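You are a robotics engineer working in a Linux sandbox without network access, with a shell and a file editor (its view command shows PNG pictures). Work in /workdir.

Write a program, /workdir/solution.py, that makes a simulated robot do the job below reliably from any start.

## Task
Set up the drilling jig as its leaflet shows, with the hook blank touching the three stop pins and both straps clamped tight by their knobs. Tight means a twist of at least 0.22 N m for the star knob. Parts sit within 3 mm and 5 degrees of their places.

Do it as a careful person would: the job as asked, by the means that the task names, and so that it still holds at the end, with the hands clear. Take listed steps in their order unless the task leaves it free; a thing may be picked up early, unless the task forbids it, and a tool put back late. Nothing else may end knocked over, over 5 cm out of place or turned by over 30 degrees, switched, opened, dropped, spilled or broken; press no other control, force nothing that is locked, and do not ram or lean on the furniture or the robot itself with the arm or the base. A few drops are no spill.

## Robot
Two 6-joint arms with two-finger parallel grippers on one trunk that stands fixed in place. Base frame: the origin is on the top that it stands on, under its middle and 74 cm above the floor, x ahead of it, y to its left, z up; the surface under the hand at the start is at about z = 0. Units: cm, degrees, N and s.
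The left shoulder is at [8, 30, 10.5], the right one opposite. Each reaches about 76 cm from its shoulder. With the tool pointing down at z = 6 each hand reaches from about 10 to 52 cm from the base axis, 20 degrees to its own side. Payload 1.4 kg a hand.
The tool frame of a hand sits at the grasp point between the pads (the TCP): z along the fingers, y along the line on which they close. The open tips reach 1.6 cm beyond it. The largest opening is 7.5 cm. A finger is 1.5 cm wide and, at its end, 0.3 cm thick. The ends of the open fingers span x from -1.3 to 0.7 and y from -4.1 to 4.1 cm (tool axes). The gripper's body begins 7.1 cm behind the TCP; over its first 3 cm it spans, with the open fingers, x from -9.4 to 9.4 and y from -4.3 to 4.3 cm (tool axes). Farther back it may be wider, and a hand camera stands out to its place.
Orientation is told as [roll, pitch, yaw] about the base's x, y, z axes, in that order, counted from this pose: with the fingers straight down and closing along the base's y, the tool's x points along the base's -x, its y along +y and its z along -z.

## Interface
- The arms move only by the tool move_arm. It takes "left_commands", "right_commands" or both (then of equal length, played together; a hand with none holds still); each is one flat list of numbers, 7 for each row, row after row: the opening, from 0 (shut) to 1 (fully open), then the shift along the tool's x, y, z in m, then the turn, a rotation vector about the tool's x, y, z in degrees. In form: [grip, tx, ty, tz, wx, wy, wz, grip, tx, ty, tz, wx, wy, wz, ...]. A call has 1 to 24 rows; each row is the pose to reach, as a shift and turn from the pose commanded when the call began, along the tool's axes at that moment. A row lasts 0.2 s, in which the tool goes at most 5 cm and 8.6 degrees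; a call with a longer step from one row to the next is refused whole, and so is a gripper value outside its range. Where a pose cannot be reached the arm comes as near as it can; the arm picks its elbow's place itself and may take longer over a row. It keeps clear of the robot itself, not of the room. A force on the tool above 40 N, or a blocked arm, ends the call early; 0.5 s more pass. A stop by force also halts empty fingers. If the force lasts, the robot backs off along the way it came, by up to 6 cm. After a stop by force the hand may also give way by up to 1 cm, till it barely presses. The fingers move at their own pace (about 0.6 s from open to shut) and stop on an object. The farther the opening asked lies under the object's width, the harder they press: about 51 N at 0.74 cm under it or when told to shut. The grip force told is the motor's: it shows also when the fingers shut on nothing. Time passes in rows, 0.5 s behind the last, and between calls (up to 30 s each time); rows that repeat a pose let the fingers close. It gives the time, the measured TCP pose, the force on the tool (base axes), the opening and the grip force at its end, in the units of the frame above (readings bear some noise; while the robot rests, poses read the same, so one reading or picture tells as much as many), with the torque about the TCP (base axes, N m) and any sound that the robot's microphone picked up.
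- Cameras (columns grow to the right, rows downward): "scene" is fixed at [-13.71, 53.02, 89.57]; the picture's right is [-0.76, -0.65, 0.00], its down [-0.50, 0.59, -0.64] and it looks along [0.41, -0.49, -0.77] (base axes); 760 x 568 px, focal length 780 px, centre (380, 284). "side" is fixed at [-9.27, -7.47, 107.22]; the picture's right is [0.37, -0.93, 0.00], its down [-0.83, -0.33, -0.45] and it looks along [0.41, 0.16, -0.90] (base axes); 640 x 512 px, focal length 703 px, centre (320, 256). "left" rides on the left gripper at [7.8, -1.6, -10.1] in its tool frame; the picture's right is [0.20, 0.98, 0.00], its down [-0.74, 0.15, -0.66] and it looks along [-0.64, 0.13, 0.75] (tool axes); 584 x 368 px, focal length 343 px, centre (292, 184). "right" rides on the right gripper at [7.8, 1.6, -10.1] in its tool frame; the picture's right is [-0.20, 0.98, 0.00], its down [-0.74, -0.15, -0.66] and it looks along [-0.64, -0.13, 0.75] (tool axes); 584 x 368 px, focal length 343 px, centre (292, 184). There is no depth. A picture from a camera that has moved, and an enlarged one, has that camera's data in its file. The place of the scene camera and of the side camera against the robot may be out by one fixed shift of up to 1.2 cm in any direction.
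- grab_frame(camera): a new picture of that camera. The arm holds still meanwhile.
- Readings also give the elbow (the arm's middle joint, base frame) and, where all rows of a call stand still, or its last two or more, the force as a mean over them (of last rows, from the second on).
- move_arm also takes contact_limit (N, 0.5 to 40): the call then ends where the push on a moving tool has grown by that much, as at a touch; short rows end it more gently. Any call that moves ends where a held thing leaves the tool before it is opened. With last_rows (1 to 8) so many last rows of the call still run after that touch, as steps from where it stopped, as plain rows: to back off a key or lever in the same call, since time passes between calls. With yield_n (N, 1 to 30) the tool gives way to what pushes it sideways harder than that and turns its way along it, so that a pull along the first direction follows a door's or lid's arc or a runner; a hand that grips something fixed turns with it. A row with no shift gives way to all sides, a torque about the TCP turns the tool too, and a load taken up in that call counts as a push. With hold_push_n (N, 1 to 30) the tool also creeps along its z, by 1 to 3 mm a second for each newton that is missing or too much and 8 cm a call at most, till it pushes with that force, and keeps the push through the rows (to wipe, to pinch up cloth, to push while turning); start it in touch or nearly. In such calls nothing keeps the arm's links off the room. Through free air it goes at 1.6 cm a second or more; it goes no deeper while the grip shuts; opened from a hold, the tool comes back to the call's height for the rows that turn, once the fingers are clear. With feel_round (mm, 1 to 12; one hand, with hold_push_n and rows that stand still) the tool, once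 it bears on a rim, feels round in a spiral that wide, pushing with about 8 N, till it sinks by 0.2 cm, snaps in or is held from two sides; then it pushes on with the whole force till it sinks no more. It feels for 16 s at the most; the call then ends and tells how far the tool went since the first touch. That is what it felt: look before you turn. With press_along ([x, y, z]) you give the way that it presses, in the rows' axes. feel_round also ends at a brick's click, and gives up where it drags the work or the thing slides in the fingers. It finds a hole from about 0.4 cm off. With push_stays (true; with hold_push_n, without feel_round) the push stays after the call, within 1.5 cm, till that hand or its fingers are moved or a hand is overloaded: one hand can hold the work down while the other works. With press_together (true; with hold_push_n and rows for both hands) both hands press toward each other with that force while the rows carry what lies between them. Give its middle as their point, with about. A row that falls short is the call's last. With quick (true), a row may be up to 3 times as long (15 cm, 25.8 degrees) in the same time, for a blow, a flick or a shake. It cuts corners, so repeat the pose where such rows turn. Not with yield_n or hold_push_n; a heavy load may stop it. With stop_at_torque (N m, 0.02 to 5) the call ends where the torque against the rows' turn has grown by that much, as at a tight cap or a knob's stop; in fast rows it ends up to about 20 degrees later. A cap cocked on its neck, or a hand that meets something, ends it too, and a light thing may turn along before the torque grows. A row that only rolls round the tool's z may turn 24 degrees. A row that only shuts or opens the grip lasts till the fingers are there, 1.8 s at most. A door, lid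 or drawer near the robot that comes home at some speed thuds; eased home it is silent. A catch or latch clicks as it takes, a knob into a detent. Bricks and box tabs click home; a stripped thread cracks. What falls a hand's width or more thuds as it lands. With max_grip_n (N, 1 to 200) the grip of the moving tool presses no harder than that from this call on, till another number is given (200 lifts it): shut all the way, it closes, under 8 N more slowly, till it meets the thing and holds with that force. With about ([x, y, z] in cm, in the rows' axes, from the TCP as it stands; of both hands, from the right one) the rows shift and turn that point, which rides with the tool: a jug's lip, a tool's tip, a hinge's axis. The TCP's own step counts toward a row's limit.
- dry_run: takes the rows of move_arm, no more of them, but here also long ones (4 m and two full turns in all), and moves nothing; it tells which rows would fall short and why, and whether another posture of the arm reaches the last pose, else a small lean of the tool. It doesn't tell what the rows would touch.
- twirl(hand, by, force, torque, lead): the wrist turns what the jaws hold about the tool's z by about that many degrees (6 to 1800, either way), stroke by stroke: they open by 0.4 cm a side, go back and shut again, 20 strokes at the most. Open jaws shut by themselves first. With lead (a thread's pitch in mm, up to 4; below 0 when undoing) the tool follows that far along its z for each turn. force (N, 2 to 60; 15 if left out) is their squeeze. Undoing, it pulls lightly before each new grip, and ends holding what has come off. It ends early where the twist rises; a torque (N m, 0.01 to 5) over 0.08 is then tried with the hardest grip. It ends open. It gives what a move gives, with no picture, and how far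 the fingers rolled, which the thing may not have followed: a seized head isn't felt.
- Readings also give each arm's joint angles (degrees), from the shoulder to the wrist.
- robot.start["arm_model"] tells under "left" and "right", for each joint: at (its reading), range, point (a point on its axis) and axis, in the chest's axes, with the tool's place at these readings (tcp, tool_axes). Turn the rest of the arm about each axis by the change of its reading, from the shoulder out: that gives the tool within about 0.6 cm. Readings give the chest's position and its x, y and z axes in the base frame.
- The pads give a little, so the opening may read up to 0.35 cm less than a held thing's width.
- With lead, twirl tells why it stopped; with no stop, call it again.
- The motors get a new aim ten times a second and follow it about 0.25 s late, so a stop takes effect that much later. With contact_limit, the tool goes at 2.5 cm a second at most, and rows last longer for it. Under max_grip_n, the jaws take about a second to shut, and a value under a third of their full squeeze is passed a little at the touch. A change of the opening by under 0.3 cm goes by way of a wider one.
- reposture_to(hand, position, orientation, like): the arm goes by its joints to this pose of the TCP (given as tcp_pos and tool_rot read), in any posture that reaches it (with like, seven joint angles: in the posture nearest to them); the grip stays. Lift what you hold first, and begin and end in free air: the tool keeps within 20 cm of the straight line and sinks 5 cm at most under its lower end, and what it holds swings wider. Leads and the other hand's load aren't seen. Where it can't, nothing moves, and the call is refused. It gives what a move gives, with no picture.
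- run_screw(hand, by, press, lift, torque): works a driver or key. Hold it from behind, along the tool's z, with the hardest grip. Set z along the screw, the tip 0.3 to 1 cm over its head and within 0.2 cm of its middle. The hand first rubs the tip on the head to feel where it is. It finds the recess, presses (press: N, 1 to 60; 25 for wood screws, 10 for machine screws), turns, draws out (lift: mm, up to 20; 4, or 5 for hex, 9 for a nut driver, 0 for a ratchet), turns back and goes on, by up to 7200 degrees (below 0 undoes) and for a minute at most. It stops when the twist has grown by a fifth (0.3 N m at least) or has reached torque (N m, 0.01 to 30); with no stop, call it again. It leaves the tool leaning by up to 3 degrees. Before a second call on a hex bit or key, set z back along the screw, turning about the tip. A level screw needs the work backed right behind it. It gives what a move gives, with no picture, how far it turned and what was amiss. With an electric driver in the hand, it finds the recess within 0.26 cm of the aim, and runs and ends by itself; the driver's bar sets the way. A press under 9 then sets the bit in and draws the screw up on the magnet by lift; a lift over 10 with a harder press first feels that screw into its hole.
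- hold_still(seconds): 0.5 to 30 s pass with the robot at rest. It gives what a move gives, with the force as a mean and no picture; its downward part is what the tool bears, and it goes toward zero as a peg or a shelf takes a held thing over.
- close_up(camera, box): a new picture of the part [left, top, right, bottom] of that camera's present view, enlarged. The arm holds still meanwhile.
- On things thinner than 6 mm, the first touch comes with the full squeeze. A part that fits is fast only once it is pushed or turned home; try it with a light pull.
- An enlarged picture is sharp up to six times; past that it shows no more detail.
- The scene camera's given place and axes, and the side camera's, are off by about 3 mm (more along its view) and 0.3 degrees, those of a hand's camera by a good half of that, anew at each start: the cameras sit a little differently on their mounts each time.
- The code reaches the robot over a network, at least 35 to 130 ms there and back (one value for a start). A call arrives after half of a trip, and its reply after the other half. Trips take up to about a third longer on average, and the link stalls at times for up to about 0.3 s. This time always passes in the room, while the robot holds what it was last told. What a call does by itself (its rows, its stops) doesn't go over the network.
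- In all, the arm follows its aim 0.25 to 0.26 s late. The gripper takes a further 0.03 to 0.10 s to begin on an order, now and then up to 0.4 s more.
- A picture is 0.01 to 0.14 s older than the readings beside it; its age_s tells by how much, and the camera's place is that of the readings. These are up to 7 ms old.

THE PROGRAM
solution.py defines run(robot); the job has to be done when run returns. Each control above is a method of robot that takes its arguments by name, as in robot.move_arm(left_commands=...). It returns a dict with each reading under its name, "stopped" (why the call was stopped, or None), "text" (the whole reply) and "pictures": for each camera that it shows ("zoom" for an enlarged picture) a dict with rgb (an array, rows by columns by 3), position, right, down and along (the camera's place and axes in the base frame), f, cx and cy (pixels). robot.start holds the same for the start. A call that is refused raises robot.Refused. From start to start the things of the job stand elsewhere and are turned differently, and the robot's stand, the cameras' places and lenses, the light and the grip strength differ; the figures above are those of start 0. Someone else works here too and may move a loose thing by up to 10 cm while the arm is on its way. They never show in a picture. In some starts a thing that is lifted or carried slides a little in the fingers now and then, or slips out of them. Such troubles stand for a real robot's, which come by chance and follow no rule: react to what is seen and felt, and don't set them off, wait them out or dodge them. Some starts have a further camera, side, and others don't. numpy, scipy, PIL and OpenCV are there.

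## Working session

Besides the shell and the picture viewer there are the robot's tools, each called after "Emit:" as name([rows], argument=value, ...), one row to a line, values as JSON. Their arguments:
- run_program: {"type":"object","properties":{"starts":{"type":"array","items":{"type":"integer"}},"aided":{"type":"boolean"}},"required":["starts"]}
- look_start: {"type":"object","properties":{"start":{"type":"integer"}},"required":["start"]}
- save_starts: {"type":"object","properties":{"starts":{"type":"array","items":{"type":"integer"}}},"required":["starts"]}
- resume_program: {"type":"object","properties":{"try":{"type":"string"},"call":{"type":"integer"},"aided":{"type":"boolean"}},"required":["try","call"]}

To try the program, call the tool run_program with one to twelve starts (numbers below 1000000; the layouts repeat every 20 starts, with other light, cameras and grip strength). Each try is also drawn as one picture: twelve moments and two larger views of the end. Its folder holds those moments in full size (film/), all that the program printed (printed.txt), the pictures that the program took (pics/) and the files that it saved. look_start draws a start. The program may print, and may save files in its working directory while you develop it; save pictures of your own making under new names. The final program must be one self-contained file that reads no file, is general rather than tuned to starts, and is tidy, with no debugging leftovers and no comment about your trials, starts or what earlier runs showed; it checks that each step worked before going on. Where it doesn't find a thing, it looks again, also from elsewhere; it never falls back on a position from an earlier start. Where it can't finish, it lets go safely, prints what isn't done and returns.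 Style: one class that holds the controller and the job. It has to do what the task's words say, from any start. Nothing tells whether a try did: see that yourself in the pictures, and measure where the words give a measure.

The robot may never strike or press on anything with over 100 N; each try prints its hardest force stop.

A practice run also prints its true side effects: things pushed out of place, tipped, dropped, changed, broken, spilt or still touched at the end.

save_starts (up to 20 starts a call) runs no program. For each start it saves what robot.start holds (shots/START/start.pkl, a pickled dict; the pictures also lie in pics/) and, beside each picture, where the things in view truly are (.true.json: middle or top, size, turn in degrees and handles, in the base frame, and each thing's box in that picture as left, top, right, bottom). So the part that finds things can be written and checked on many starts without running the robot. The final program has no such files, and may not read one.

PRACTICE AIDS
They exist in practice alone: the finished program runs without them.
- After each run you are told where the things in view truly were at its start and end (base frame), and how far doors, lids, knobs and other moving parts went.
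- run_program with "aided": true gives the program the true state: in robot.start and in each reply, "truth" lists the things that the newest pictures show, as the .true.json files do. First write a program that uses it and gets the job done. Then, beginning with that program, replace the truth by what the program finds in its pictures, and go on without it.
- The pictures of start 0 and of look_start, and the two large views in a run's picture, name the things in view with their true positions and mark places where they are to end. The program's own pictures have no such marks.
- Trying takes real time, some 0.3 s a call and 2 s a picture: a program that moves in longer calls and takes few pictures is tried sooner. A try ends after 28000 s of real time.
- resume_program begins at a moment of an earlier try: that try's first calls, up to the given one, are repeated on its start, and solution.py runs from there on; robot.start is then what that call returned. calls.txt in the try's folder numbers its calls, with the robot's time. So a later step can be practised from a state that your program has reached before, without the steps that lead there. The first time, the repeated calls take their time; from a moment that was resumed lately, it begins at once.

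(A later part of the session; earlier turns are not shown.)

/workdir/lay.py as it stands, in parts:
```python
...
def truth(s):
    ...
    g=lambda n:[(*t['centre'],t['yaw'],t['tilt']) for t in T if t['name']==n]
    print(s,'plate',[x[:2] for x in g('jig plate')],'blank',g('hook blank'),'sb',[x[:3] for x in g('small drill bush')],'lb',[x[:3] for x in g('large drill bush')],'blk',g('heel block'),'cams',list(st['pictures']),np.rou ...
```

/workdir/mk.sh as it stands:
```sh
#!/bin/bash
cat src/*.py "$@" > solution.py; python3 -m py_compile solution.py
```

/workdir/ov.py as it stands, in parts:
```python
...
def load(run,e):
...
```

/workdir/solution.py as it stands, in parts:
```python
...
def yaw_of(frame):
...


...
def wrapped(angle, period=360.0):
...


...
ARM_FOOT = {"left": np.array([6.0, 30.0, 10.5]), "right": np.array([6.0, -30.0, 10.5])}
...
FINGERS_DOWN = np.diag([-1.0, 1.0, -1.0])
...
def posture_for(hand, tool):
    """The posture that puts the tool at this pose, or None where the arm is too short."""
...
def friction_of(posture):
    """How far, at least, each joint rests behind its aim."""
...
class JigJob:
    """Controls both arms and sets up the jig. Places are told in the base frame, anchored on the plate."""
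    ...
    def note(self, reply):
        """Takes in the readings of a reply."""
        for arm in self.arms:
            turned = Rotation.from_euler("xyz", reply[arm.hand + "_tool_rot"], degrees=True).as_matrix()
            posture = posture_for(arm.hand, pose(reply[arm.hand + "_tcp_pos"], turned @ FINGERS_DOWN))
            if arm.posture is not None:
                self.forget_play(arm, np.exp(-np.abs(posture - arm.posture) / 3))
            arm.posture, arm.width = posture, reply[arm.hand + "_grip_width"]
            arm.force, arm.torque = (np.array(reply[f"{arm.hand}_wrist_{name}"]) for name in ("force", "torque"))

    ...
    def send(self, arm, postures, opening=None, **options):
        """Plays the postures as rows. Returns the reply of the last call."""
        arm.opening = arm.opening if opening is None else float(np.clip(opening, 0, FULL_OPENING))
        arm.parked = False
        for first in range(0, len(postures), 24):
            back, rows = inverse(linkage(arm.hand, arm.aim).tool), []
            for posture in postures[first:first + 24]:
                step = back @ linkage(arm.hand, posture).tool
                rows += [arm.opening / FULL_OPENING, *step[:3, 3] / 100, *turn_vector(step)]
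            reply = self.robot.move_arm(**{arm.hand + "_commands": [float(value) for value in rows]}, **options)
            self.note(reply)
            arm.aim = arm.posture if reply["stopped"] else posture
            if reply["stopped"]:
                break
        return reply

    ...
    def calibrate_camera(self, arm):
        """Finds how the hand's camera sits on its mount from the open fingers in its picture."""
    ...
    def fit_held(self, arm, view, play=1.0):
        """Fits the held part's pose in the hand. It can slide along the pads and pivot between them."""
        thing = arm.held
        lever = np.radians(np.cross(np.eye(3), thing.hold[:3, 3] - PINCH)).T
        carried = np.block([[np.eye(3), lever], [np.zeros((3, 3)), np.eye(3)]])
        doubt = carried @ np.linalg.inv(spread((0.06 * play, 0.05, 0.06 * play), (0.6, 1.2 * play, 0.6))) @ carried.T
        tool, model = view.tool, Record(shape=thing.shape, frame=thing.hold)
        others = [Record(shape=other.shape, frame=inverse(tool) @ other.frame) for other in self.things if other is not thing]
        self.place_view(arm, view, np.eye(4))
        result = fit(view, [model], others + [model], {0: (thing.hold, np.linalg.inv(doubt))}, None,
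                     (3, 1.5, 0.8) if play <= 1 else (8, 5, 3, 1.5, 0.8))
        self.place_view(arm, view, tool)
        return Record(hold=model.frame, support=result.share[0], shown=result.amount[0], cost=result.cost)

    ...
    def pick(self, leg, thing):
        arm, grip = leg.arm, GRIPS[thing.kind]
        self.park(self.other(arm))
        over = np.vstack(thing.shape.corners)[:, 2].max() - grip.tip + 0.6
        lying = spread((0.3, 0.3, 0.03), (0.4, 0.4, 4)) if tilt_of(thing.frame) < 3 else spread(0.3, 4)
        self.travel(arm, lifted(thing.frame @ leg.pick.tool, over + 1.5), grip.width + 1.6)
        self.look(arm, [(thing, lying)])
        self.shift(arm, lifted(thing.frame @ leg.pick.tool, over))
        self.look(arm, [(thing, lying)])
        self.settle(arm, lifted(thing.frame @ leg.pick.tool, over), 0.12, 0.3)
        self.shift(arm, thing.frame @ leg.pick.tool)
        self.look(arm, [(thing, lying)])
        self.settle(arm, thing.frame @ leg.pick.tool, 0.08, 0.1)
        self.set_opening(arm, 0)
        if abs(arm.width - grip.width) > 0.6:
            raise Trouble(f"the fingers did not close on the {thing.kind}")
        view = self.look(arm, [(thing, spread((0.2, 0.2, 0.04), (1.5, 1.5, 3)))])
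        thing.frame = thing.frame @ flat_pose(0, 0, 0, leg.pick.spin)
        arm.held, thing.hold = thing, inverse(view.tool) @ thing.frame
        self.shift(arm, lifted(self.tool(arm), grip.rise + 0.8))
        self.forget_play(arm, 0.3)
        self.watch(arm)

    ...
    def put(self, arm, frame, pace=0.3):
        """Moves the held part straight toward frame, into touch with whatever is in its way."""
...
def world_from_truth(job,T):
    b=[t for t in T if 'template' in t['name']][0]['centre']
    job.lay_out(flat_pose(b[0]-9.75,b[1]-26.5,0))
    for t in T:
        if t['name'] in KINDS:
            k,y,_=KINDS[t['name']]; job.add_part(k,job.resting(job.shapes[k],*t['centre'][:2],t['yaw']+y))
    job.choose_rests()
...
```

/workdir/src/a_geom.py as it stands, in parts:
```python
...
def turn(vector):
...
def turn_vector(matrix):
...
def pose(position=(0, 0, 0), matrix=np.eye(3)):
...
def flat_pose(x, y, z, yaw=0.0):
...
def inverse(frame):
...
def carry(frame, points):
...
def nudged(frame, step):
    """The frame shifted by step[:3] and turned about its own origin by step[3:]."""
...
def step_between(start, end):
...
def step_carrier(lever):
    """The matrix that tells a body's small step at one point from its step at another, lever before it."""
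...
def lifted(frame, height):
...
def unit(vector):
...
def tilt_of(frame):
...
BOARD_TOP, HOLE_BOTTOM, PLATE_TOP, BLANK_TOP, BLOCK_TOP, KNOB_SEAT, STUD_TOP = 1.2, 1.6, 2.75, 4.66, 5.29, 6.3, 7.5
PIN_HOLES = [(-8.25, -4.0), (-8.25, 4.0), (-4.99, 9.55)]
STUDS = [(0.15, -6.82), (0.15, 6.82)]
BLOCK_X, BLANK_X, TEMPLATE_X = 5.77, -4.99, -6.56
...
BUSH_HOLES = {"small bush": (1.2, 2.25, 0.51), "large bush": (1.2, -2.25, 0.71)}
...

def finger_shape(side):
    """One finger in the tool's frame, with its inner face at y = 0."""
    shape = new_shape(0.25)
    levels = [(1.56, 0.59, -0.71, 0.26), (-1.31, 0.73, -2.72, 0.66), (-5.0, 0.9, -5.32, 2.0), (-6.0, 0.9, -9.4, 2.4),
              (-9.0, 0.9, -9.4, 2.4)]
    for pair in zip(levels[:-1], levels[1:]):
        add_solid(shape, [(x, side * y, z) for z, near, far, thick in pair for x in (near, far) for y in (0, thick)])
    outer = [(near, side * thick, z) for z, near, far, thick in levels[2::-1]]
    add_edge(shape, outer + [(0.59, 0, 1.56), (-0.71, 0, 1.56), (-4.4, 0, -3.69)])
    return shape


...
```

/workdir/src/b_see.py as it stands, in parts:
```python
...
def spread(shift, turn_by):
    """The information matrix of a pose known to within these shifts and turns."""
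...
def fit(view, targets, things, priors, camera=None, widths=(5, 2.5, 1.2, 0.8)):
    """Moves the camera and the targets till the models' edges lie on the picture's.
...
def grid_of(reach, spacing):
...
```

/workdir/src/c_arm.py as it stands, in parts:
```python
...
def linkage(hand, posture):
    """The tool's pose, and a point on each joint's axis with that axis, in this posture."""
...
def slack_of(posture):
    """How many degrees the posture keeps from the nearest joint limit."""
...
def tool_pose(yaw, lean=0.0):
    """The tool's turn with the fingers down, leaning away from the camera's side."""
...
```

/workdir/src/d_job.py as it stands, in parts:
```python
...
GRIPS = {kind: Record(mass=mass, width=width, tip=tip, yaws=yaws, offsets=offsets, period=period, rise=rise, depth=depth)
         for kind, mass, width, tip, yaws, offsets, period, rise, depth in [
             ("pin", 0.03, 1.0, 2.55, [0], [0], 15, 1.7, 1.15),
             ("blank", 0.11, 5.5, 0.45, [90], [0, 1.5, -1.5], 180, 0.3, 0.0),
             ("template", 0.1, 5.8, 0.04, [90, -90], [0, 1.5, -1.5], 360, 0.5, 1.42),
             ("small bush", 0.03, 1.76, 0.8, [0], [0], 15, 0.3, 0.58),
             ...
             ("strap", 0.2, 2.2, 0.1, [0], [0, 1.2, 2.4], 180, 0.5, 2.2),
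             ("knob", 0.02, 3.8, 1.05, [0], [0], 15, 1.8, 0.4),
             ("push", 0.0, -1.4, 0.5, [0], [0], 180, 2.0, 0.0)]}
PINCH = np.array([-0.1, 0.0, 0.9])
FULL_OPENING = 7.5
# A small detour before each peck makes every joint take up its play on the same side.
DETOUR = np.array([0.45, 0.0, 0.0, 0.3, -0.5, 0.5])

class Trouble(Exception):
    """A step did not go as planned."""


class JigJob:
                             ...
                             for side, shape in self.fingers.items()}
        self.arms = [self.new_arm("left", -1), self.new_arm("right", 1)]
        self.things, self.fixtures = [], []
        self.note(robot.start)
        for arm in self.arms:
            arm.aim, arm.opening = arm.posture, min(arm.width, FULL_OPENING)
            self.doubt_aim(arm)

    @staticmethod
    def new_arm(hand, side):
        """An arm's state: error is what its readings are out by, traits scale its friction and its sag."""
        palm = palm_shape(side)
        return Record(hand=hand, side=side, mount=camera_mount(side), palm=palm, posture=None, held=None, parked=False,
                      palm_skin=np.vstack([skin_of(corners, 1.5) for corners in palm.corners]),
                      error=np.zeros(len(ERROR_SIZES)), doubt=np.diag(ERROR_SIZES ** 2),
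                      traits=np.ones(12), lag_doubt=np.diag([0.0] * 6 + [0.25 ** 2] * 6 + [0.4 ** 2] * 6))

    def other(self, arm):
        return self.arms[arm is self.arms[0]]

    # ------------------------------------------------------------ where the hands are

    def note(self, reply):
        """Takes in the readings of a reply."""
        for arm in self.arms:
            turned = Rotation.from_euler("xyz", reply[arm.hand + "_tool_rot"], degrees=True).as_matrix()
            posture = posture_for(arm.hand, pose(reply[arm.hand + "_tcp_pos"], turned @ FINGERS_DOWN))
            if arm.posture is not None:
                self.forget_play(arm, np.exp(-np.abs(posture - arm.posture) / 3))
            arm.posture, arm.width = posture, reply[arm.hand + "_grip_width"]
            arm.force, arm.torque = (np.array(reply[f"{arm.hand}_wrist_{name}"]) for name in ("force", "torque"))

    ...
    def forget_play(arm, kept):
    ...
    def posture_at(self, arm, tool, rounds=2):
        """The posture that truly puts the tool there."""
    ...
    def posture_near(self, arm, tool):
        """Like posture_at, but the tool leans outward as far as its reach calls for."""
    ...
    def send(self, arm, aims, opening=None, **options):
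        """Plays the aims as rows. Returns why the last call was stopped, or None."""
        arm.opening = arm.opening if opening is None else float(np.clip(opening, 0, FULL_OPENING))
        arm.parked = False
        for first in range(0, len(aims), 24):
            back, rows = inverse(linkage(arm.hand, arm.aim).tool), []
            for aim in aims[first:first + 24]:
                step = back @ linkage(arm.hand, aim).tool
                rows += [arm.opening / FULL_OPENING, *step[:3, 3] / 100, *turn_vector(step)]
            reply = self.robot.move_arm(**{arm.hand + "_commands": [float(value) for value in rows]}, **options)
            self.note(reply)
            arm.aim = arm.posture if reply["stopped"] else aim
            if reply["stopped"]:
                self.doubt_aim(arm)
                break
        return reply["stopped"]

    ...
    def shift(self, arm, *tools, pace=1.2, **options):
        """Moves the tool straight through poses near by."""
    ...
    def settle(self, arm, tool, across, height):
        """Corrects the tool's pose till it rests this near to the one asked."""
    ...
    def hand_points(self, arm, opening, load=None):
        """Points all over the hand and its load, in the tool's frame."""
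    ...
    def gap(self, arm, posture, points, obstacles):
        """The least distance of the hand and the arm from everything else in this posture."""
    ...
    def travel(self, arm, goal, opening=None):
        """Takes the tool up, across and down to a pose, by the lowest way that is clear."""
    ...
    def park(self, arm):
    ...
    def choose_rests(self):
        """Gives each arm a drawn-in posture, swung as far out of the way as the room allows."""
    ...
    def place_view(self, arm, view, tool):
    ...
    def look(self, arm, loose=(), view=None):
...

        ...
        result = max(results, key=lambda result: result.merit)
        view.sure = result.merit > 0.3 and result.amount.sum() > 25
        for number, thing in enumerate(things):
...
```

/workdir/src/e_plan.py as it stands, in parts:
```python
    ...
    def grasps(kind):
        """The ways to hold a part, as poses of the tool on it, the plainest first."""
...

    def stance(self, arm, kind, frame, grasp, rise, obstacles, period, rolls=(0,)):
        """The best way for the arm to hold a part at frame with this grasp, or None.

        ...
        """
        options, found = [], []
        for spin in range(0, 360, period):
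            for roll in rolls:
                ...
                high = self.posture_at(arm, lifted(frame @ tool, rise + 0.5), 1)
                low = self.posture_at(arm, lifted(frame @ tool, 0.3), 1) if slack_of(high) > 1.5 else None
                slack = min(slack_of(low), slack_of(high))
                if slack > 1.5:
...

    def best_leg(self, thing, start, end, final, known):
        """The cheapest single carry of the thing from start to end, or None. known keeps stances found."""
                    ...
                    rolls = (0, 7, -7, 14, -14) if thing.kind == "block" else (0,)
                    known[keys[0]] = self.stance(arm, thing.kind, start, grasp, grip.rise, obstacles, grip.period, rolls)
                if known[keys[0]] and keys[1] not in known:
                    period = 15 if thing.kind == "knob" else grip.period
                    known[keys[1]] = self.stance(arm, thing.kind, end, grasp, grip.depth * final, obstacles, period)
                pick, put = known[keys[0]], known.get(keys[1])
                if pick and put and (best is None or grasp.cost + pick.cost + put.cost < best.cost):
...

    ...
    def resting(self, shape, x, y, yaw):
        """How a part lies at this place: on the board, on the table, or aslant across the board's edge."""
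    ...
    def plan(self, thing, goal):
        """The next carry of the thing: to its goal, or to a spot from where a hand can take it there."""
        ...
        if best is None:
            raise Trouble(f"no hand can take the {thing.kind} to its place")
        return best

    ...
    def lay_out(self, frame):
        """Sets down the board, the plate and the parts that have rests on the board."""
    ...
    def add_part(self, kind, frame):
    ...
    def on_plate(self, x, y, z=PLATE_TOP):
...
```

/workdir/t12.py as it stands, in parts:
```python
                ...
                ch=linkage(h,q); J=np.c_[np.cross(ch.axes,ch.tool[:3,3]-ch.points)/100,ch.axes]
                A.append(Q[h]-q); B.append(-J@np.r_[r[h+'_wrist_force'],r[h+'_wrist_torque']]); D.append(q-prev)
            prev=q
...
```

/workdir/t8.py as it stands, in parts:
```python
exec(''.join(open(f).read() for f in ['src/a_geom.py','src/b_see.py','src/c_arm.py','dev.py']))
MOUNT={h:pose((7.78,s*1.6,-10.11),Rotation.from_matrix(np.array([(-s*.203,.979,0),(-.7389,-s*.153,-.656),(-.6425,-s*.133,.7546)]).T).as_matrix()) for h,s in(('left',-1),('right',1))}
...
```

View /workdir/tmp/a.png

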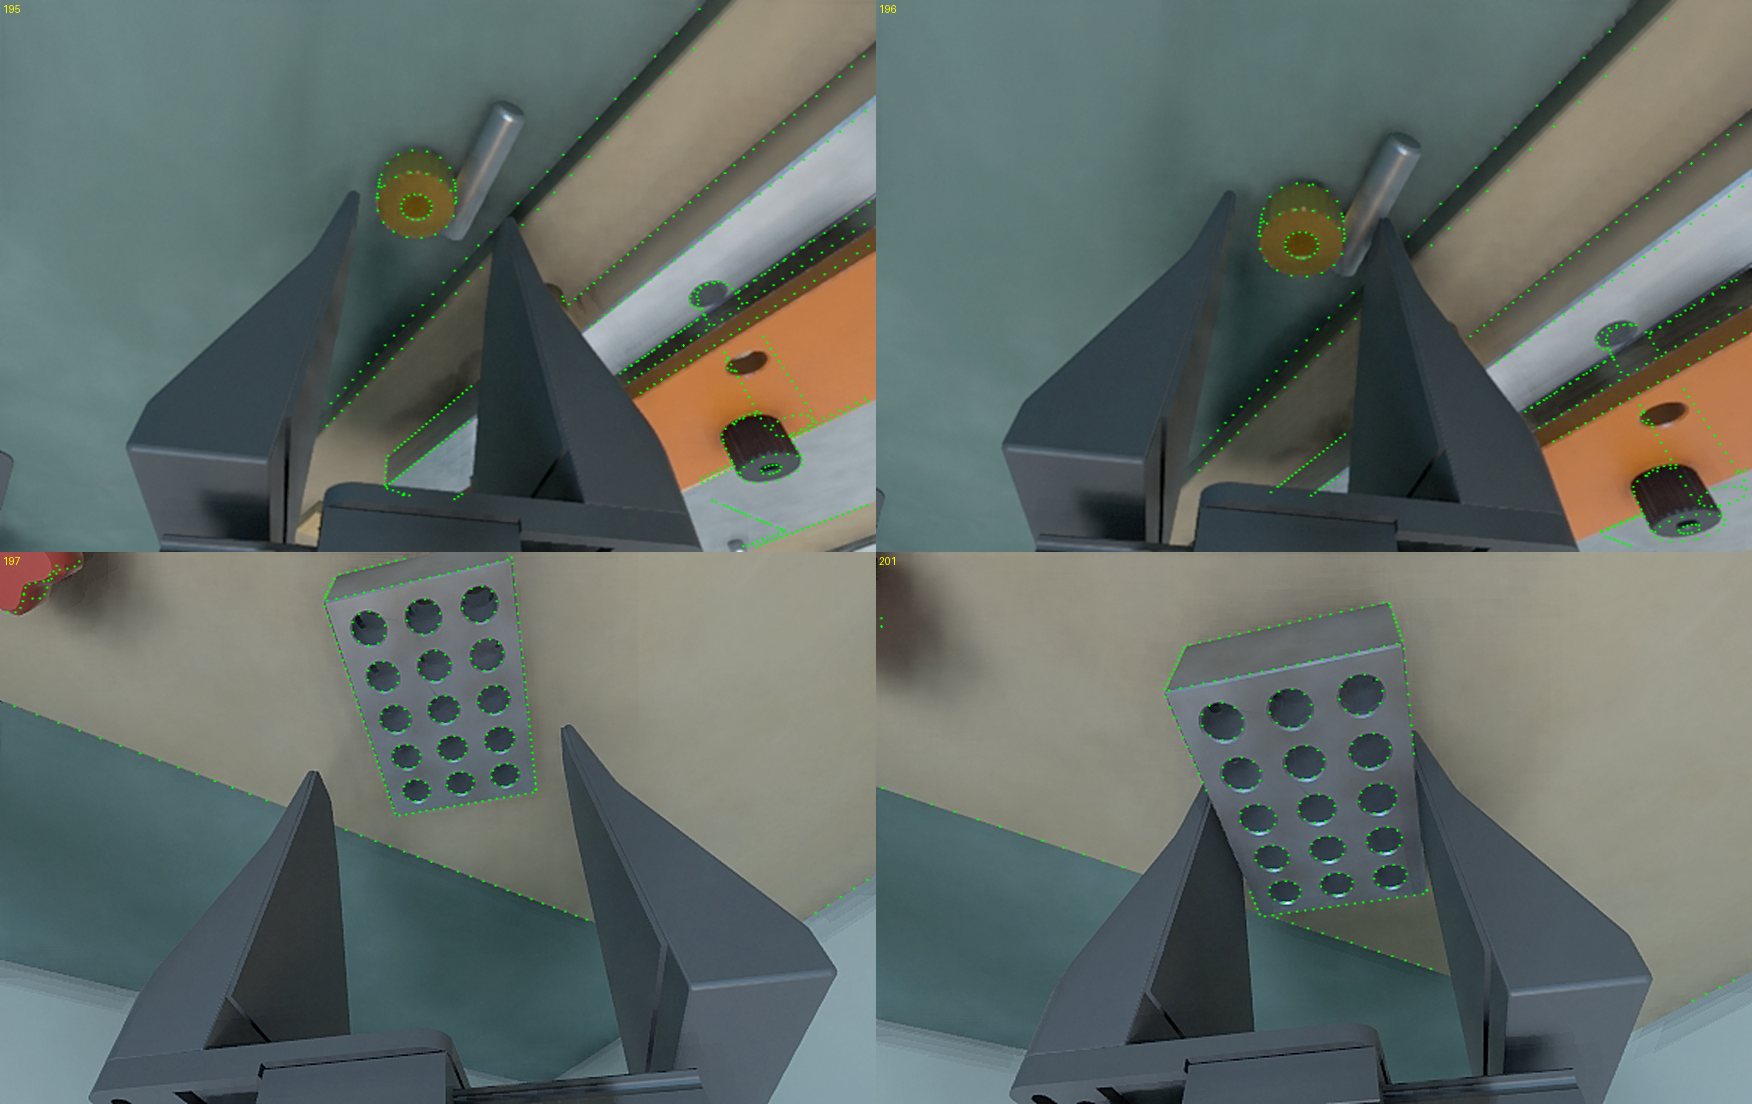

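```bash
cd /workdir && python3 - <<'E'
def sub(fn,pairs):
    s=open(fn).read()
    for a,b in pairs:
        assert s.count(a)==1,(fn,a,s.count(a))
        s=s.replace(a,b)
    open(fn,'w').write(s)
sub('src/d_job.py',[
('''            back, rows = inverse(linkage(arm.hand, arm.aim).tool), []
''','''            back, rows, spin = inverse(linkage(arm.hand, arm.aim).tool), [], np.zeros(3)
'''),
('''                rows += [arm.opening / FULL_OPENING, *step[:3, 3] / 100, *turn_vector(step)]
''','''                last, spin = spin, turn_vector(step)
                spin = spin - 360 * unit(spin) if np.linalg.norm(spin - last) > 180 else spin
                rows += [arm.opening / FULL_OPENING, *step[:3, 3] / 100, *spin]
'''),
('view.sure = result.merit > 0.3 and result.amount.sum() > 25','view.sure = result.merit > (0.3 if result.amount.sum() > 25 else 0.6)'),
('''class Trouble(Exception):
    """A step did not go as planned."""
''','''class Trouble(Exception):
    """A step did not go as planned."""
'''),
])
sub('src/a_geom.py',[('''def finger_shape(side):''','''def top_of(shape):
    return np.vstack(shape.corners)[:, 2].max()


def finger_shape(side):''')])
sub('src/e_plan.py',[
('''                low = self.posture_at(arm, lifted(frame @ tool, 0.3), 1) if slack_of(high) > 1.5 else None
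''','''                low = self.posture_at(arm, lifted(frame @ tool, 0.3), 1) if slack_of(high) > 1.5 else high
'''),
('''                    period = 15 if thing.kind == "knob" else grip.period
                    known[keys[1]] = self.stance(arm, thing.kind, end, grasp, grip.depth * final, obstacles, period)
''','''                    known[keys[1]] = (self.stroke_stance(arm, end, obstacles) if final and thing.kind == "knob" else
                                      self.stance(arm, thing.kind, end, grasp, grip.depth * final, obstacles))
'''),
('grip.rise, obstacles, grip.period, rolls)','grip.rise, obstacles, rolls)'),
('rise, obstacles, period, rolls=(0,)):','rise, obstacles, rolls=(0,)):'),
('for spin in range(0, 360, period):','for spin in range(0, 360, GRIPS[kind].period):'),
('''    def best_leg(''','''    @staticmethod
    def stroke_tool(seat, spin):
        """The upright tool's pose round a knob whose stud rises from seat."""
        return seat @ flat_pose(0, 0, 1.85, spin) @ tool_pose(0) @ pose(-PINCH)

    def stroke_stance(self, arm, seat, obstacles):
        """The longest clockwise stroke of the arm about a stud, from spin to last, or None."""
        points, best, run = self.hand_points(arm, STROKE_OPENING), [], []
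        for spin in range(240, -241, -10):
            low, high = (self.posture_at(arm, lifted(self.stroke_tool(seat, spin), rise), 1) for rise in (0, 1.5))
            free = min(slack_of(low), slack_of(high)) > 3 and self.gap(arm, low, points, obstacles) > 0.25
            run = run + [spin] if free else []
            best = max(best, run, key=len)
        return Record(spin=best[0], last=best[-1], cost=(24 - len(best)) / 2) if len(best) > 6 else None

    def best_leg('''),
])
sub('src/d_job.py',[('FULL_OPENING = 7.5\n','FULL_OPENING, STROKE_OPENING = 7.5, 6.2\n'),('("knob", 0.02, 3.8, 1.05, [0], [0], 15,','("knob", 0.02, 3.8, 1.05, [0], [0], 60,')])
E
cat > src/f_handle.py <<'E'

    # ------------------------------------------------------------ handling parts

    def held_frame(self, arm):
        return self.tool(arm) @ arm.held.hold

    def inspect(self, arm, thing):
        """Fits the pose of a part that lies before the hand."""
        lying = spread((0.3, 0.3, 0.03), (0.4, 0.4, 4)) if tilt_of(thing.frame) < 3 else spread(0.3, 4)
        self.look(arm, [(thing, lying)])

    def fit_held(self, arm, view, hold, play):
        """Fits the held part's pose in the hand. It can slide along the pads and pivot between them."""
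        thing, carrier = arm.held, step_carrier(hold[:3, 3] - PINCH)
        doubt = carrier @ np.linalg.inv(spread((0.06 * play, 0.03, 0.06 * play), (0.4, 1.2 * play, 0.4))) @ carrier.T
        tool, model = view.tool, Record(shape=thing.shape, frame=hold)
        others = [Record(shape=other.shape, frame=inverse(tool) @ other.frame) for other in self.things if other is not thing]
        self.place_view(arm, view, np.eye(4))
        result = fit(view, [model], others + [model], {0: (hold, np.linalg.inv(doubt))}, None,
                     (3, 1.5, 0.8) if play <= 1 else (8, 5, 3, 1.5, 0.8))
        self.place_view(arm, view, tool)
        return Record(hold=model.frame, support=result.share[0])

    def watch(self, arm, fresh=False):
        """Looks at the surroundings, and at how the part sits in the hand."""
        thing, view = arm.held, self.look(arm)
        kept = self.fit_held(arm, view, thing.hold, 1.0 if fresh else 0.05)
        if kept.support < 0.8:
            down = view.tool[2, :3] * -1
            slid = max((self.fit_held(arm, view, pose(down * drop) @ thing.hold, 6) for drop in (0, 0.5, 1.0)),
                       key=lambda found: found.support)
            kept = slid if slid.support > kept.support + 0.17 else kept
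        thing.hold, thing.support = kept.hold, kept.support

    def pick(self, leg, thing):
        arm, grip = leg.arm, GRIPS[thing.kind]
        self.park(self.other(arm))
        over = top_of(thing.shape) - grip.tip + 0.6
        self.travel(arm, lifted(thing.frame @ leg.pick.tool, over + 1.2), grip.width + 1.6)
        self.inspect(arm, thing)
        self.shift(arm, lifted(thing.frame @ leg.pick.tool, over), thing.frame @ leg.pick.tool, pace=1.0)
        self.inspect(arm, thing)
        self.settle(arm, thing.frame @ leg.pick.tool, 0.16, 0.13)
        self.send(arm, [arm.aim], 0, max_grip_n=200)
        if abs(arm.width - grip.width + 0.1) > 0.35:
            raise Trouble(f"the fingers did not close on the {thing.kind}")
        thing.frame = thing.frame @ flat_pose(0, 0, 0, leg.pick.spin)
        planned, found = inverse(leg.grasp.tool), inverse(self.tool(arm)) @ thing.frame
        arm.held, thing.hold = thing, nudged(planned, step_between(planned, found) * (1, 0, 1, 0, 1, 0))
        self.shift(arm, lifted(self.tool(arm), grip.rise + 0.9), pace=0.8)
        self.forget_play(arm, 0.3)
        self.watch(arm, fresh=True)

    def peck(self, arm, frame):
        """Lifts the held part and brings it straight down on frame, with a light push."""
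        hold, now = inverse(arm.held.hold), self.held_frame(arm)
        up, over = (self.posture_near(arm, lifted(place, frame[2, 3] + 0.45 - place[2, 3]) @ hold) for place in (now, frame))
        legs = [[up if now[2, 3] < frame[2, 3] + 0.3 else over], [over + DETOUR], [over],
                self.line(arm, lifted(frame, 0.45) @ hold, lifted(frame, -0.45) @ hold)]
        return self.follow(arm, legs, pace=(0.7, 0.9, 0.9, 0.3), free=False)

    def enter(self, arm, goal):
        """Pecks about till the held part finds its hole, or its peg, and takes it down to the goal."""
        depth = GRIPS[arm.held.kind].depth
        entry, spots = lifted(goal, depth), grid_of(0.6, 0.03)
        odds, drift, touches = (1 + (spots ** 2).sum(axis=1) / 0.03) ** -2.5, np.zeros(2), [0.0]
        for count in range(36):
            offset = spots[cv2.GaussianBlur(odds.reshape(41, 41), (0, 0), 2.5).argmax()]
            rim, twist = np.median(touches[-5:]), (0, 0.6, -0.6)[count % 3] * (count > 8)
            self.peck(arm, nudged(entry, np.r_[offset - drift, rim, 0, 0, twist]))
            landed = step_between(entry, self.held_frame(arm))
            if landed[2] < rim - 0.13 and self.lower(arm, goal) < rim + 0.35 * depth:
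                return
            touches.append(landed[2])
            odds *= 1 - 0.85 * np.exp(-0.5 * ((spots - landed[:2]) ** 2).sum(axis=1) / 0.06 ** 2)
            drift += np.clip(landed[:2] - offset, -0.3, 0.3) * max(0.25, 0.6 / (count + 1))
            if count % 6 == 3:
                self.look(arm)
        raise Trouble(f"the {arm.held.kind} does not go in")

    def lower(self, arm, goal):
        """Takes the held part straight down to the goal's height. Returns how far it stays above it."""
        push = 0.7
        while push < 1.3:
            now = self.held_frame(arm)
            height = max(now[2, 3] - push, goal[2, 3] - push / 3)
            self.shift(arm, pose((*now[:2, 3], height), goal[:3, :3]) @ inverse(arm.held.hold), pace=0.35, free=False)
            left = self.held_frame(arm)[2, 3] - goal[2, 3]
            if left < 0.1:
                break
            push += 0.4 * (now[2, 3] - goal[2, 3] - left < 0.1)
        return left

    def let_go(self, arm):
        """Stops pushing, opens the fingers and takes them up, clear of the part."""
        thing = arm.held
        self.send(arm, [arm.posture])
        thing.frame, arm.held = self.held_frame(arm), None
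        self.forget_play(arm, 0.3)
        clear = lifted(self.tool(arm), top_of(thing.shape) - GRIPS[thing.kind].tip + 1.2)
        self.shift(arm, clear, opening=arm.width + 1.5, wait=2, pace=1.0)

    def bring(self, thing, goal):
        """Gets the thing into a hand above its goal. Returns the last leg, whose end is turned to suit the hand."""
        for _ in range(3):
            leg = self.plan(thing, goal)
            self.pick(leg, thing)
            arm, leg.end = leg.arm, leg.end @ flat_pose(0, 0, 0, leg.put.spin)
            self.travel(arm, lifted(leg.end, GRIPS[thing.kind].depth * leg.final + 1.4) @ inverse(thing.hold))
            self.watch(arm)
            if leg.final:
                return leg
            self.put_down(arm, leg.end)
            self.inspect(arm, thing)
        raise Trouble(f"no hand can take the {thing.kind} to its place")

    def put_down(self, arm, frame):
        """Sets the held part on a flat place."""
        over = lifted(frame, 0.5) @ inverse(arm.held.hold)
        self.shift(arm, over, pace=0.5)
        self.settle(arm, over, 0.17, 0.3)
        if self.lower(arm, frame) > 0.25:
            raise Trouble(f"something is in the way of the {arm.held.kind}")
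        self.let_go(arm)

    # ------------------------------------------------------------ pushing and screwing

    def push(self, blank, point, way, bias):
        """Pushes the blank with shut fingers at a point of its side, along way, till the pins hold it up."""
        face = pose(point, turn(Z * np.degrees(np.arctan2(-way[0], way[1]))))
        end = self.on_plate(BLANK_X, 0) @ face
        reached = max(0, -carry(inverse(end), (self.unspun(blank) @ face)[:3, 3])[1])
        start, obstacles, options = end @ pose(-Y * (reached + 1.05)), self.obstacles(), []
        for grasp in self.grasps("push"):
            for arm in self.arms:
                if not options or grasp.cost < min(option.cost for option in options):
                    stance = self.stance(arm, "push", start, grasp, GRIPS["push"].rise, obstacles)
                    options += [Record(cost=grasp.cost + stance.cost + 2 * arm.parked, arm=arm, tool=stance.tool)] if stance else []
        if not options:
            raise Trouble("no hand can push the blank")
        best = min(options, key=lambda option: option.cost)
        arm = best.arm
        self.park(self.other(arm))
        self.travel(arm, lifted(start @ best.tool, 2.2), 0)
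        self.inspect(arm, blank)
        self.shift(arm, lifted(start @ best.tool, 1.7), start @ best.tool, pace=0.7)
        self.settle(arm, start @ best.tool, 0.4, 0.2)
        self.shift(arm, end @ pose((bias, 0.1, 0)) @ best.tool, pace=0.25, free=False)
        self.shift(arm, start @ best.tool, lifted(start @ best.tool, 2.2), pace=0.8)
        self.inspect(arm, blank)

    def unspun(self, blank):
        """The blank's frame, counted from the end that lies toward the side pin."""
        return blank.frame @ flat_pose(0, 0, 0, 180 * (blank.frame[:3, 1] @ self.plate.frame[:3, 1] < 0))

    def stroke(self, arm, seat, first, last, sink, pace, **options):
        """Takes the hand round a stud from one spin to another, sinking on the way."""
        spins = np.linspace(first, last, int(abs(first - last) / 10) + 2)[1:]
        knots = [self.posture_near(arm, lifted(self.stroke_tool(seat, spin), -sink)) for spin in spins]
        return self.follow(arm, [knots], pace=pace, quick=True, **options)
E
cat > devlog.py <<'E'
import pickle,time,traceback,sys
class Rob:
    def __init__(s,r): s.r=r; s.start=r.start; s.Refused=r.Refused; s.n=0; s.pic=0; s.t=0; s.truth=r.start.get('truth'); s.last=None; s.hush=False
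    def __getattr__(s,name):
        def call(**kw):
            rep=getattr(s.r,name)(**kw); s.n+=1; s.t=rep.get('t',s.t); s.last=rep
            if rep.get('truth'): s.truth=rep['truth']
            if name in('grab_frame','close_up'): s.pic+=1
            extra=[l for l in rep.get('text','').split('\n') if not l.startswith(('left_','right_','chest','t:','left joints','right joints'))]
            if name=='move_arm' and (rep.get('stopped') or extra): print('   !',s.n,{k:v for k,v in kw.items() if 'commands' not in k},extra)
            return rep
        return call
def f2(a): return '['+' '.join('%.2f'%x for x in np.ravel(a))+']'
NAMES={'pin':'stop pin','blank':'hook blank','template':'drilling template','small bush':'small drill bush','large bush':'large drill bush','block':'heel block','strap':'clamp strap','knob':'star knob'}
class Dev(JigJob):
    LOG=[]; MOVES=[]; TEXT=[]; goal=None
    def say(s,*a,loud=False):
        line=' '.join(str(x) for x in ('%d|%d|%.0fs'%(s.robot.n,s.robot.pic,s.robot.t),*a)); s.TEXT.append(line)
        if loud: print(line)
    def snap(s,tag,arm,view):
        s.LOG.append(dict(tag=tag,pic=s.robot.pic,n=s.robot.n,hand=arm.hand if arm else None,frame=view.frame,f=view.f,centre=view.centre,tool=getattr(view,'tool',None),width=arm.width if arm else 0,mount=arm.mount if arm else None,
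            posture=arm.posture if arm else None,truth=s.robot.truth,things=[(t.kind,t.frame,any(t is a.held for a in s.arms),getattr(t,'hold',None)) for t in s.things]))
    def send(s,arm,aims,opening=None,**o):
        before=(arm.aim,arm.posture); st=super().send(arm,aims,opening,**o)
        s.MOVES.append(dict(n=s.robot.n,t=s.robot.t,hand=arm.hand,before=before,aims=np.array(aims),posture=arm.posture,force=arm.force,torque=arm.torque,width=arm.width,held=arm.held and (arm.held.kind,arm.held.hold),options=o,stopped=st,traits=arm.traits,tool=s.tool(arm)))
        return st
    def learn_lag(s,arm,ways,runs):
        a=arm.aim; super().learn_lag(arm,ways,runs); s.MOVES[-1].update(ways=ways,runs=runs,fix=arm.aim-a)
    def follow(s,arm,legs,*a,**k):
        st=super().follow(arm,legs,*a,**k); s.MOVES[-1].update(target=legs[-1][-1]); return st
    def look(s,arm,loose=(),view=None):
        e=s.tool(arm); fr=[t.frame for t,_ in loose]; t0=time.process_time(); v=super().look(arm,loose,view); r=v.result
        s.say('   look',arm.hand[0],'sure' if v.sure else 'UNSURE','%.2f/%d c%.0f'%(r.total,r.amount.sum(),r.cost),'d',f2(step_between(e,v.tool)),*['%s %.2f/%d %s'%(t.kind,t.support,t.shown,f2(step_between(f,t.frame))) for (t,_),f in zip(loose,fr)],'%.1fs'%(time.process_time()-t0),loud=not v.sure)
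        s.snap('look',arm,v); return v
    def watch(s,arm,*a,**k):
        h=arm.held.hold; super().watch(arm,*a,**k); d=step_between(h,arm.held.hold)
        s.say('   held %.2f'%arm.held.support,'d',f2(d),'w',arm.width,s.true_of(arm.held,s.held_frame(arm)),f2(s.held_frame(arm)[:3,3]),loud=np.abs(d[:3]).max()>0.2)
        s.LOG[-1]['things']=[(t.kind,t.frame,any(t is a.held for a in s.arms),getattr(t,'hold',None)) for t in s.things]
    def peck(s,arm,frame):
        r=super().peck(arm,frame); s.pecks+=1
        s.say('     peck aim',f2(step_between(s.goal,frame)[:3]),'at',f2(step_between(s.goal,s.held_frame(arm))),'F',arm.force); return r
    def enter(s,arm,goal): s.goal=goal; s.pecks=0; return super().enter(arm,goal)
    def lower(s,arm,goal):
        r=super().lower(arm,goal); s.say('     lowered',f2(step_between(goal,s.held_frame(arm))),'F',arm.force); return r
    def true_of(s,thing,frame=None):
        c=[t for t in s.robot.truth or [] if t['name']==NAMES[thing.kind]]; frame=thing.frame if frame is None else frame
        if not c: return None
        t=min(c,key=lambda t:np.linalg.norm(np.array(t['centre'][:2])-frame[:2,3])); return t['centre'],t['yaw'],t['tilt'],t['foot_top_z']
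    def dump(s):
        pickle.dump(s.LOG,open('log.pkl','wb')); pickle.dump(s.MOVES,open('moves.pkl','wb')); open('trace.txt','w').write('\n'.join(s.TEXT)+'\n')
E
cat > devtruth.py <<'E'
KINDS={'hook blank':('blank',90,.95),'small drill bush':('small bush',0,0),'large drill bush':('large bush',0,0),'heel block':('block',90,0)}
def world_from_truth(job,T):
    b=[t for t in T if 'leaflet' in t['name']][0]['centre']
    job.lay_out(flat_pose(b[0]-28.45,b[1],0))
    for t in T:
        if t['name'] in KINDS:
            k,y,_=KINDS[t['name']]; job.add_part(k,job.resting(job.shapes[k],*t['centre'][:2],t['yaw']+y))
    job.choose_rests()
def goals(job):
    G=[('pin',job.on_plate(*h,HOLE_BOTTOM)) for h in PIN_HOLES]+[('blank',job.on_plate(BLANK_X,0)),('template',job.on_plate(TEMPLATE_X,0,BLANK_TOP))]
    G+=[(k,job.on_plate(TEMPLATE_X+x,y,BLANK_TOP+0.01)) for k,(x,y,r) in BUSH_HOLES.items()]
    G+=[('block',job.on_plate(BLOCK_X,y)) for x,y in STUDS]+[('strap',job.on_plate(x,y,BLOCK_TOP)) for x,y in STUDS]+[('knob',job.on_plate(x,y,STUD_TOP-0.4)) for x,y in STUDS]
    return G
E
python3 - <<'E'
import pickle,sys
sys.path.insert(0,'/workdir')
from lay import truth
for s in range(20):
    T=truth(s); g=lambda n:[t['centre'] for t in T if n in t['name']]
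    print(s,g('leaflet'),g('jig plate'),len(g('block')),len(g('bush')),len(g('blank')),list(pickle.load(open(f'/workdir/shots/{s}/start.pkl','rb'))['pictures']))
E
```

```text
0 [[63.2, 4.0, 14.5]] [[34.7, 4.0, 4.4]] 2 2 1 ['scene', 'right', 'left', 'side']
1 [[63.2, 14.0, 14.5]] [[34.8, 14.0, 4.4]] 2 2 1 ['scene', 'right', 'left', 'side']
2 [[63.2, 9.0, 14.5]] [[34.7, 9.0, 4.4]] 2 2 1 ['scene', 'right', 'left', 'side']
3 [[63.2, 14.0, 14.5]] [[34.7, 14.0, 4.4]] 2 2 1 ['scene', 'right', 'left', 'side']
4 [[63.2, 4.0, 14.5]] [[34.7, 4.0, 4.4]] 2 2 1 ['scene', 'right', 'left', 'side']
5 [[63.2, 4.0, 14.5]] [[34.7, 4.0, 4.4]] 2 2 1 ['scene', 'right', 'left', 'side']
6 [[58.2, -1.0, 14.5]] [[29.7, -1.0, 4.4]] 2 2 1 ['scene', 'right', 'left', 'side']
7 [[63.2, 4.0, 14.5]] [[34.7, 4.0, 4.4]] 2 2 1 ['scene', 'right', 'left', 'side']
8 [[63.2, 4.0, 14.5]] [[34.7, 4.0, 4.4]] 2 2 1 ['scene', 'right', 'left', 'side']
9 [[63.2, 9.0, 14.5]] [[34.7, 9.0, 4.4]] 2 2 1 ['scene', 'right', 'left', 'side']
10 [] [] 2 2 1 ['scene', 'right', 'left', 'side']
11 [[63.2, 4.0, 14.5]] [[34.7, 4.0, 4.4]] 2 2 1 ['scene', 'right', 'left', 'side']
12 [[58.2, 4.0, 14.5]] [[29.7, 4.0, 4.4]] 2 2 1 ['scene', 'right', 'left', 'side']
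13 [[63.2, 4.0, 14.5]] [[34.7, 4.0, 4.4]] 2 2 1 ['scene', 'right', 'left', 'side']
14 [[63.2, 14.0, 14.5]] [[34.7, 14.0, 4.4]] 2 2 1 ['scene', 'right', 'left', 'side']
15 [[63.2, 4.0, 14.5]] [[34.7, 4.0, 4.4]] 2 2 1 ['scene', 'right', 'left', 'side']
16 [[63.2, 4.0, 14.5]] [[34.7, 4.0, 4.4]] 2 2 1 ['scene', 'right', 'left', 'side']
17 [[63.2, 14.0, 14.5]] [[34.7, 14.0, 4.4]] 2 2 1 ['scene', 'right', 'left', 'side']
18 [[63.2, -6.0, 14.5]] [[34.7, -6.0, 4.4]] 2 2 1 ['scene', 'right', 'left', 'side']
19 [[63.2, 4.0, 14.5]] [[34.7, 4.0, 4.4]] 2 2 1 ['scene', 'right', 'left', 'side']
```

```bash
cd /workdir && python3 - <<'E'
s=open('devtruth.py').read()
s=s.replace("""if 'leaflet' in t['name']][0]['centre']
    job.lay_out(flat_pose(b[0]-28.45,b[1],0))""","""if 'template' in t['name']][0]['centre']
    job.lay_out(flat_pose(b[0]-9.75,b[1]-26.5,0))""")
open('devtruth.py','w').write(s)
E
cat > exp4.py <<'E'
def survey(j):
    for arm in j.arms: j.calibrate_camera(arm)
    for arm in j.arms: j.look(arm)
def knob_test(j,leg,th,g,curve):
    arm=leg.arm; first,last=leg.put.spin,leg.put.last; th.frame=j.held_frame(arm); arm.held=None
    j.say('strokes',first,last,loud=True)
    for i in range(22):
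        y0=yaw_of(j.tool(arm)); arm.held=None
        st=j.stroke(arm,g,first,last,0.3 if i<2 else 0.1,6.3,opening=0,wait=1,free=False,stop_at_torque=0.3,max_grip_n=20)
        th.frame=pose(th.frame[:3,3],turn(Z*(yaw_of(j.tool(arm))-y0))@th.frame[:3,:3])
        w,F,T=arm.width,arm.force,arm.torque; end=j.tool(arm); lag=arm.aim-arm.posture
        if i<2 or st: j.look(arm,[(th,spread((.05,.05,.15),(1,1,6)))])
        j.say('turn',i,st,'w',w,'F',F,'T',T,'at',f2(step_between(j.stroke_tool(g,last),end)),'lag',f2(lag),loud=bool(st) or i<2)
        if st and th.frame[2,3]<6.55: break
        j.send(arm,[arm.posture])
        j.stroke(arm,g,wrapped(yaw_of(j.tool(arm))-180-(first+last)/2)+(first+last)/2,first,0,11,opening=STROKE_OPENING,wait=1)
        j.look(arm,[(th,spread((.05,.05,.15),(1,1,6)))]); j.say('  back',f2(step_between(j.stroke_tool(g,first),j.tool(arm))),f2(th.frame[:3,3]),'%.0f'%yaw_of(th.frame),j.true_of(th),loud=i%4==0)
    if curve:
        j.send(arm,[arm.posture],0,max_grip_n=200); spin=wrapped(yaw_of(j.tool(arm))-180-(first+last)/2)+(first+last)/2
        if spin-last<70:
            j.stroke(arm,g,spin,first,0,11,opening=STROKE_OPENING,wait=1); spin=first; j.send(arm,[arm.aim],0)
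        for i in range(1,21):
            j.follow(arm,[[j.posture_near(arm,j.stroke_tool(g,spin-3*i))]],free=False); j.look(arm) if i%4==0 else None
            j.say('curve',3*i,'rolled %.1f'%wrapped(spin+180-yaw_of(j.tool(arm))),'T',arm.torque,'lag',f2(arm.aim-arm.posture),'w',arm.width,j.true_of(th) if i%4==0 else '',loud=True)
    arm.held=th; th.hold=inverse(j.tool(arm))@th.frame; j.let_go(arm)
def run(robot):
    R=Rob(robot); j=Dev(R); world_from_truth(j,R.truth)
    survey(j); G=goals(j); side=int(j.plate.frame[1,3]>10)
    for num in (3,4,7+side,9+side,11+side):
        k,g=G[num]
        try:
            c=[t for t in j.things if t.kind==k and not t.placed]; th=min(c,key=lambda t:t.frame[1,3]); th.placed=True
            j.say('==',k); leg=j.bring(th,g); arm=leg.arm; j.say('brought',k,arm.hand,leg.grasp.lean,'w',arm.width,f2(th.hold[:3,3]),loud=True); j.pecks=0
            if k in('blank','template'): j.put_down(arm,leg.end)
            else:
                j.enter(arm,leg.end)
                if k=='knob': knob_test(j,leg,th,g,True)
                else: j.let_go(arm)
            j.look(arm,[(th,spread((.2,.2,.1),2))]); j.say('RESULT',k,j.pecks,f2(step_between(leg.end,th.frame)),'%.2f'%th.support,j.true_of(th),loud=True)
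        except Exception:
            traceback.print_exc(file=sys.stdout); break
    j.dump()
E
cat > mock.py <<'E'
# kinematic mock without pictures or contact: catches crashes and refused rows
import sys,pickle,os
from lay import truth
src=open('solution.py').read(); exec(src)
class Mock:
    class Refused(Exception): pass
    def __init__(s,k):
        s.start=pickle.load(open(f'/workdir/shots/{k}/start.pkl','rb')); s.start['truth']=truth(k); s.t=0; s.rng=np.random.default_rng(k)
        s.cmd={h:pose(s.start[h+'_tcp_pos'],Rotation.from_euler('xyz',s.start[h+'_tool_rot'],degrees=True).as_matrix()@FINGERS_DOWN) for h in ARM_FOOT}
        s.q={h:posture_for(h,s.cmd[h]) for h in ARM_FOOT}; s.w={h:7.5 for h in ARM_FOOT}
    def reply(s):
        r=dict(stopped=None,text='',t=s.t)
        for h in ARM_FOOT:
            T=linkage(h,s.q[h]).tool
            r.update({h+'_tcp_pos':T[:3,3],h+'_tool_rot':Rotation.from_matrix(T[:3,:3]@FINGERS_DOWN).as_euler('xyz',degrees=True),h+'_grip_width':s.w[h],h+'_wrist_force':[0,0,0],h+'_wrist_torque':[0,0,0]})
        return r
    def move_arm(s,quick=False,**k):
        h=[h for h in ARM_FOOT if h+'_commands' in k][0]; rows=np.reshape(k[h+'_commands'],(-1,7)); assert len(rows)<=24; last=np.eye(4); C=s.cmd[h]; n=s.rng.normal(size=6)*[.07,.07,.07,.1,.1,.1]
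        for r in rows:
            D=pose(r[1:4]*100,turn(r[4:])); d=step_between(last,D); last=D; m=3 if quick else 1
            assert np.linalg.norm(d[:3])<5*m and np.linalg.norm(d[3:])<8.6*m and 0<=r[0]<=1,(d,quick)
            s.cmd[h]=C@D; a=posture_for(h,nudged(s.cmd[h],n)); f=friction_of(a)*1.1; s.q[h]=np.clip(s.q[h],a-f,a+f)
        w=r[0]*7.5
        if w==0:
            near=[t for t in JOB[0].things[2:] if np.linalg.norm(t.frame[:2,3]-s.cmd[h][:2,3])<4 and s.cmd[h][2,3]-t.frame[2,3]<5]
            if near and k.get('max_grip_n'): w=GRIPS[min(near,key=lambda t:np.linalg.norm(t.frame[:3,3]+Z*GRIPS[t.kind].tip-s.cmd[h][:3,3])).kind].width-.1
            elif s.closed.get(h): w=s.w[h]
        s.closed[h]=r[0]==0; s.w[h]=w; s.t+=len(rows)*.2+.5
        return s.reply()
    closed={}
JOB=[None]
def look(s,arm,loose=(),view=None):
    JOB[0]=s; s.robot.pic+=1
    for t in s.things: t.support,t.shown=0.9,50
    return Record(tool=s.tool(arm),sure=True,frame=np.eye(4),f=1,centre=0,result=Record(total=1,amount=np.ones(1),cost=0))
JigJob.look=look; JigJob.calibrate_camera=lambda s,a:None; JigJob.fit_held=lambda s,a,v,h,p:Record(hold=h,support=.9)
os.chdir('tmp')
for k in sys.argv[1:]:
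    t0=time.process_time(); run(Mock(int(k))); print('cpu',time.process_time()-t0)
E
./mk.sh devlog.py devtruth.py exp4.py && python3 mock.py 0 1 | cut -c1-200 | grep -v curve
```

```text
Traceback (most recent call last):
  File "/workdir/mock.py", line 39, in <module>
    t0=time.process_time(); run(Mock(int(k))); print('cpu',time.process_time()-t0)
                            ~~~^^^^^^^^^^^^^^
  File "<string>", line 1318, in run
  File "<string>", line 1281, in world_from_truth
IndexError: list index out of range
```

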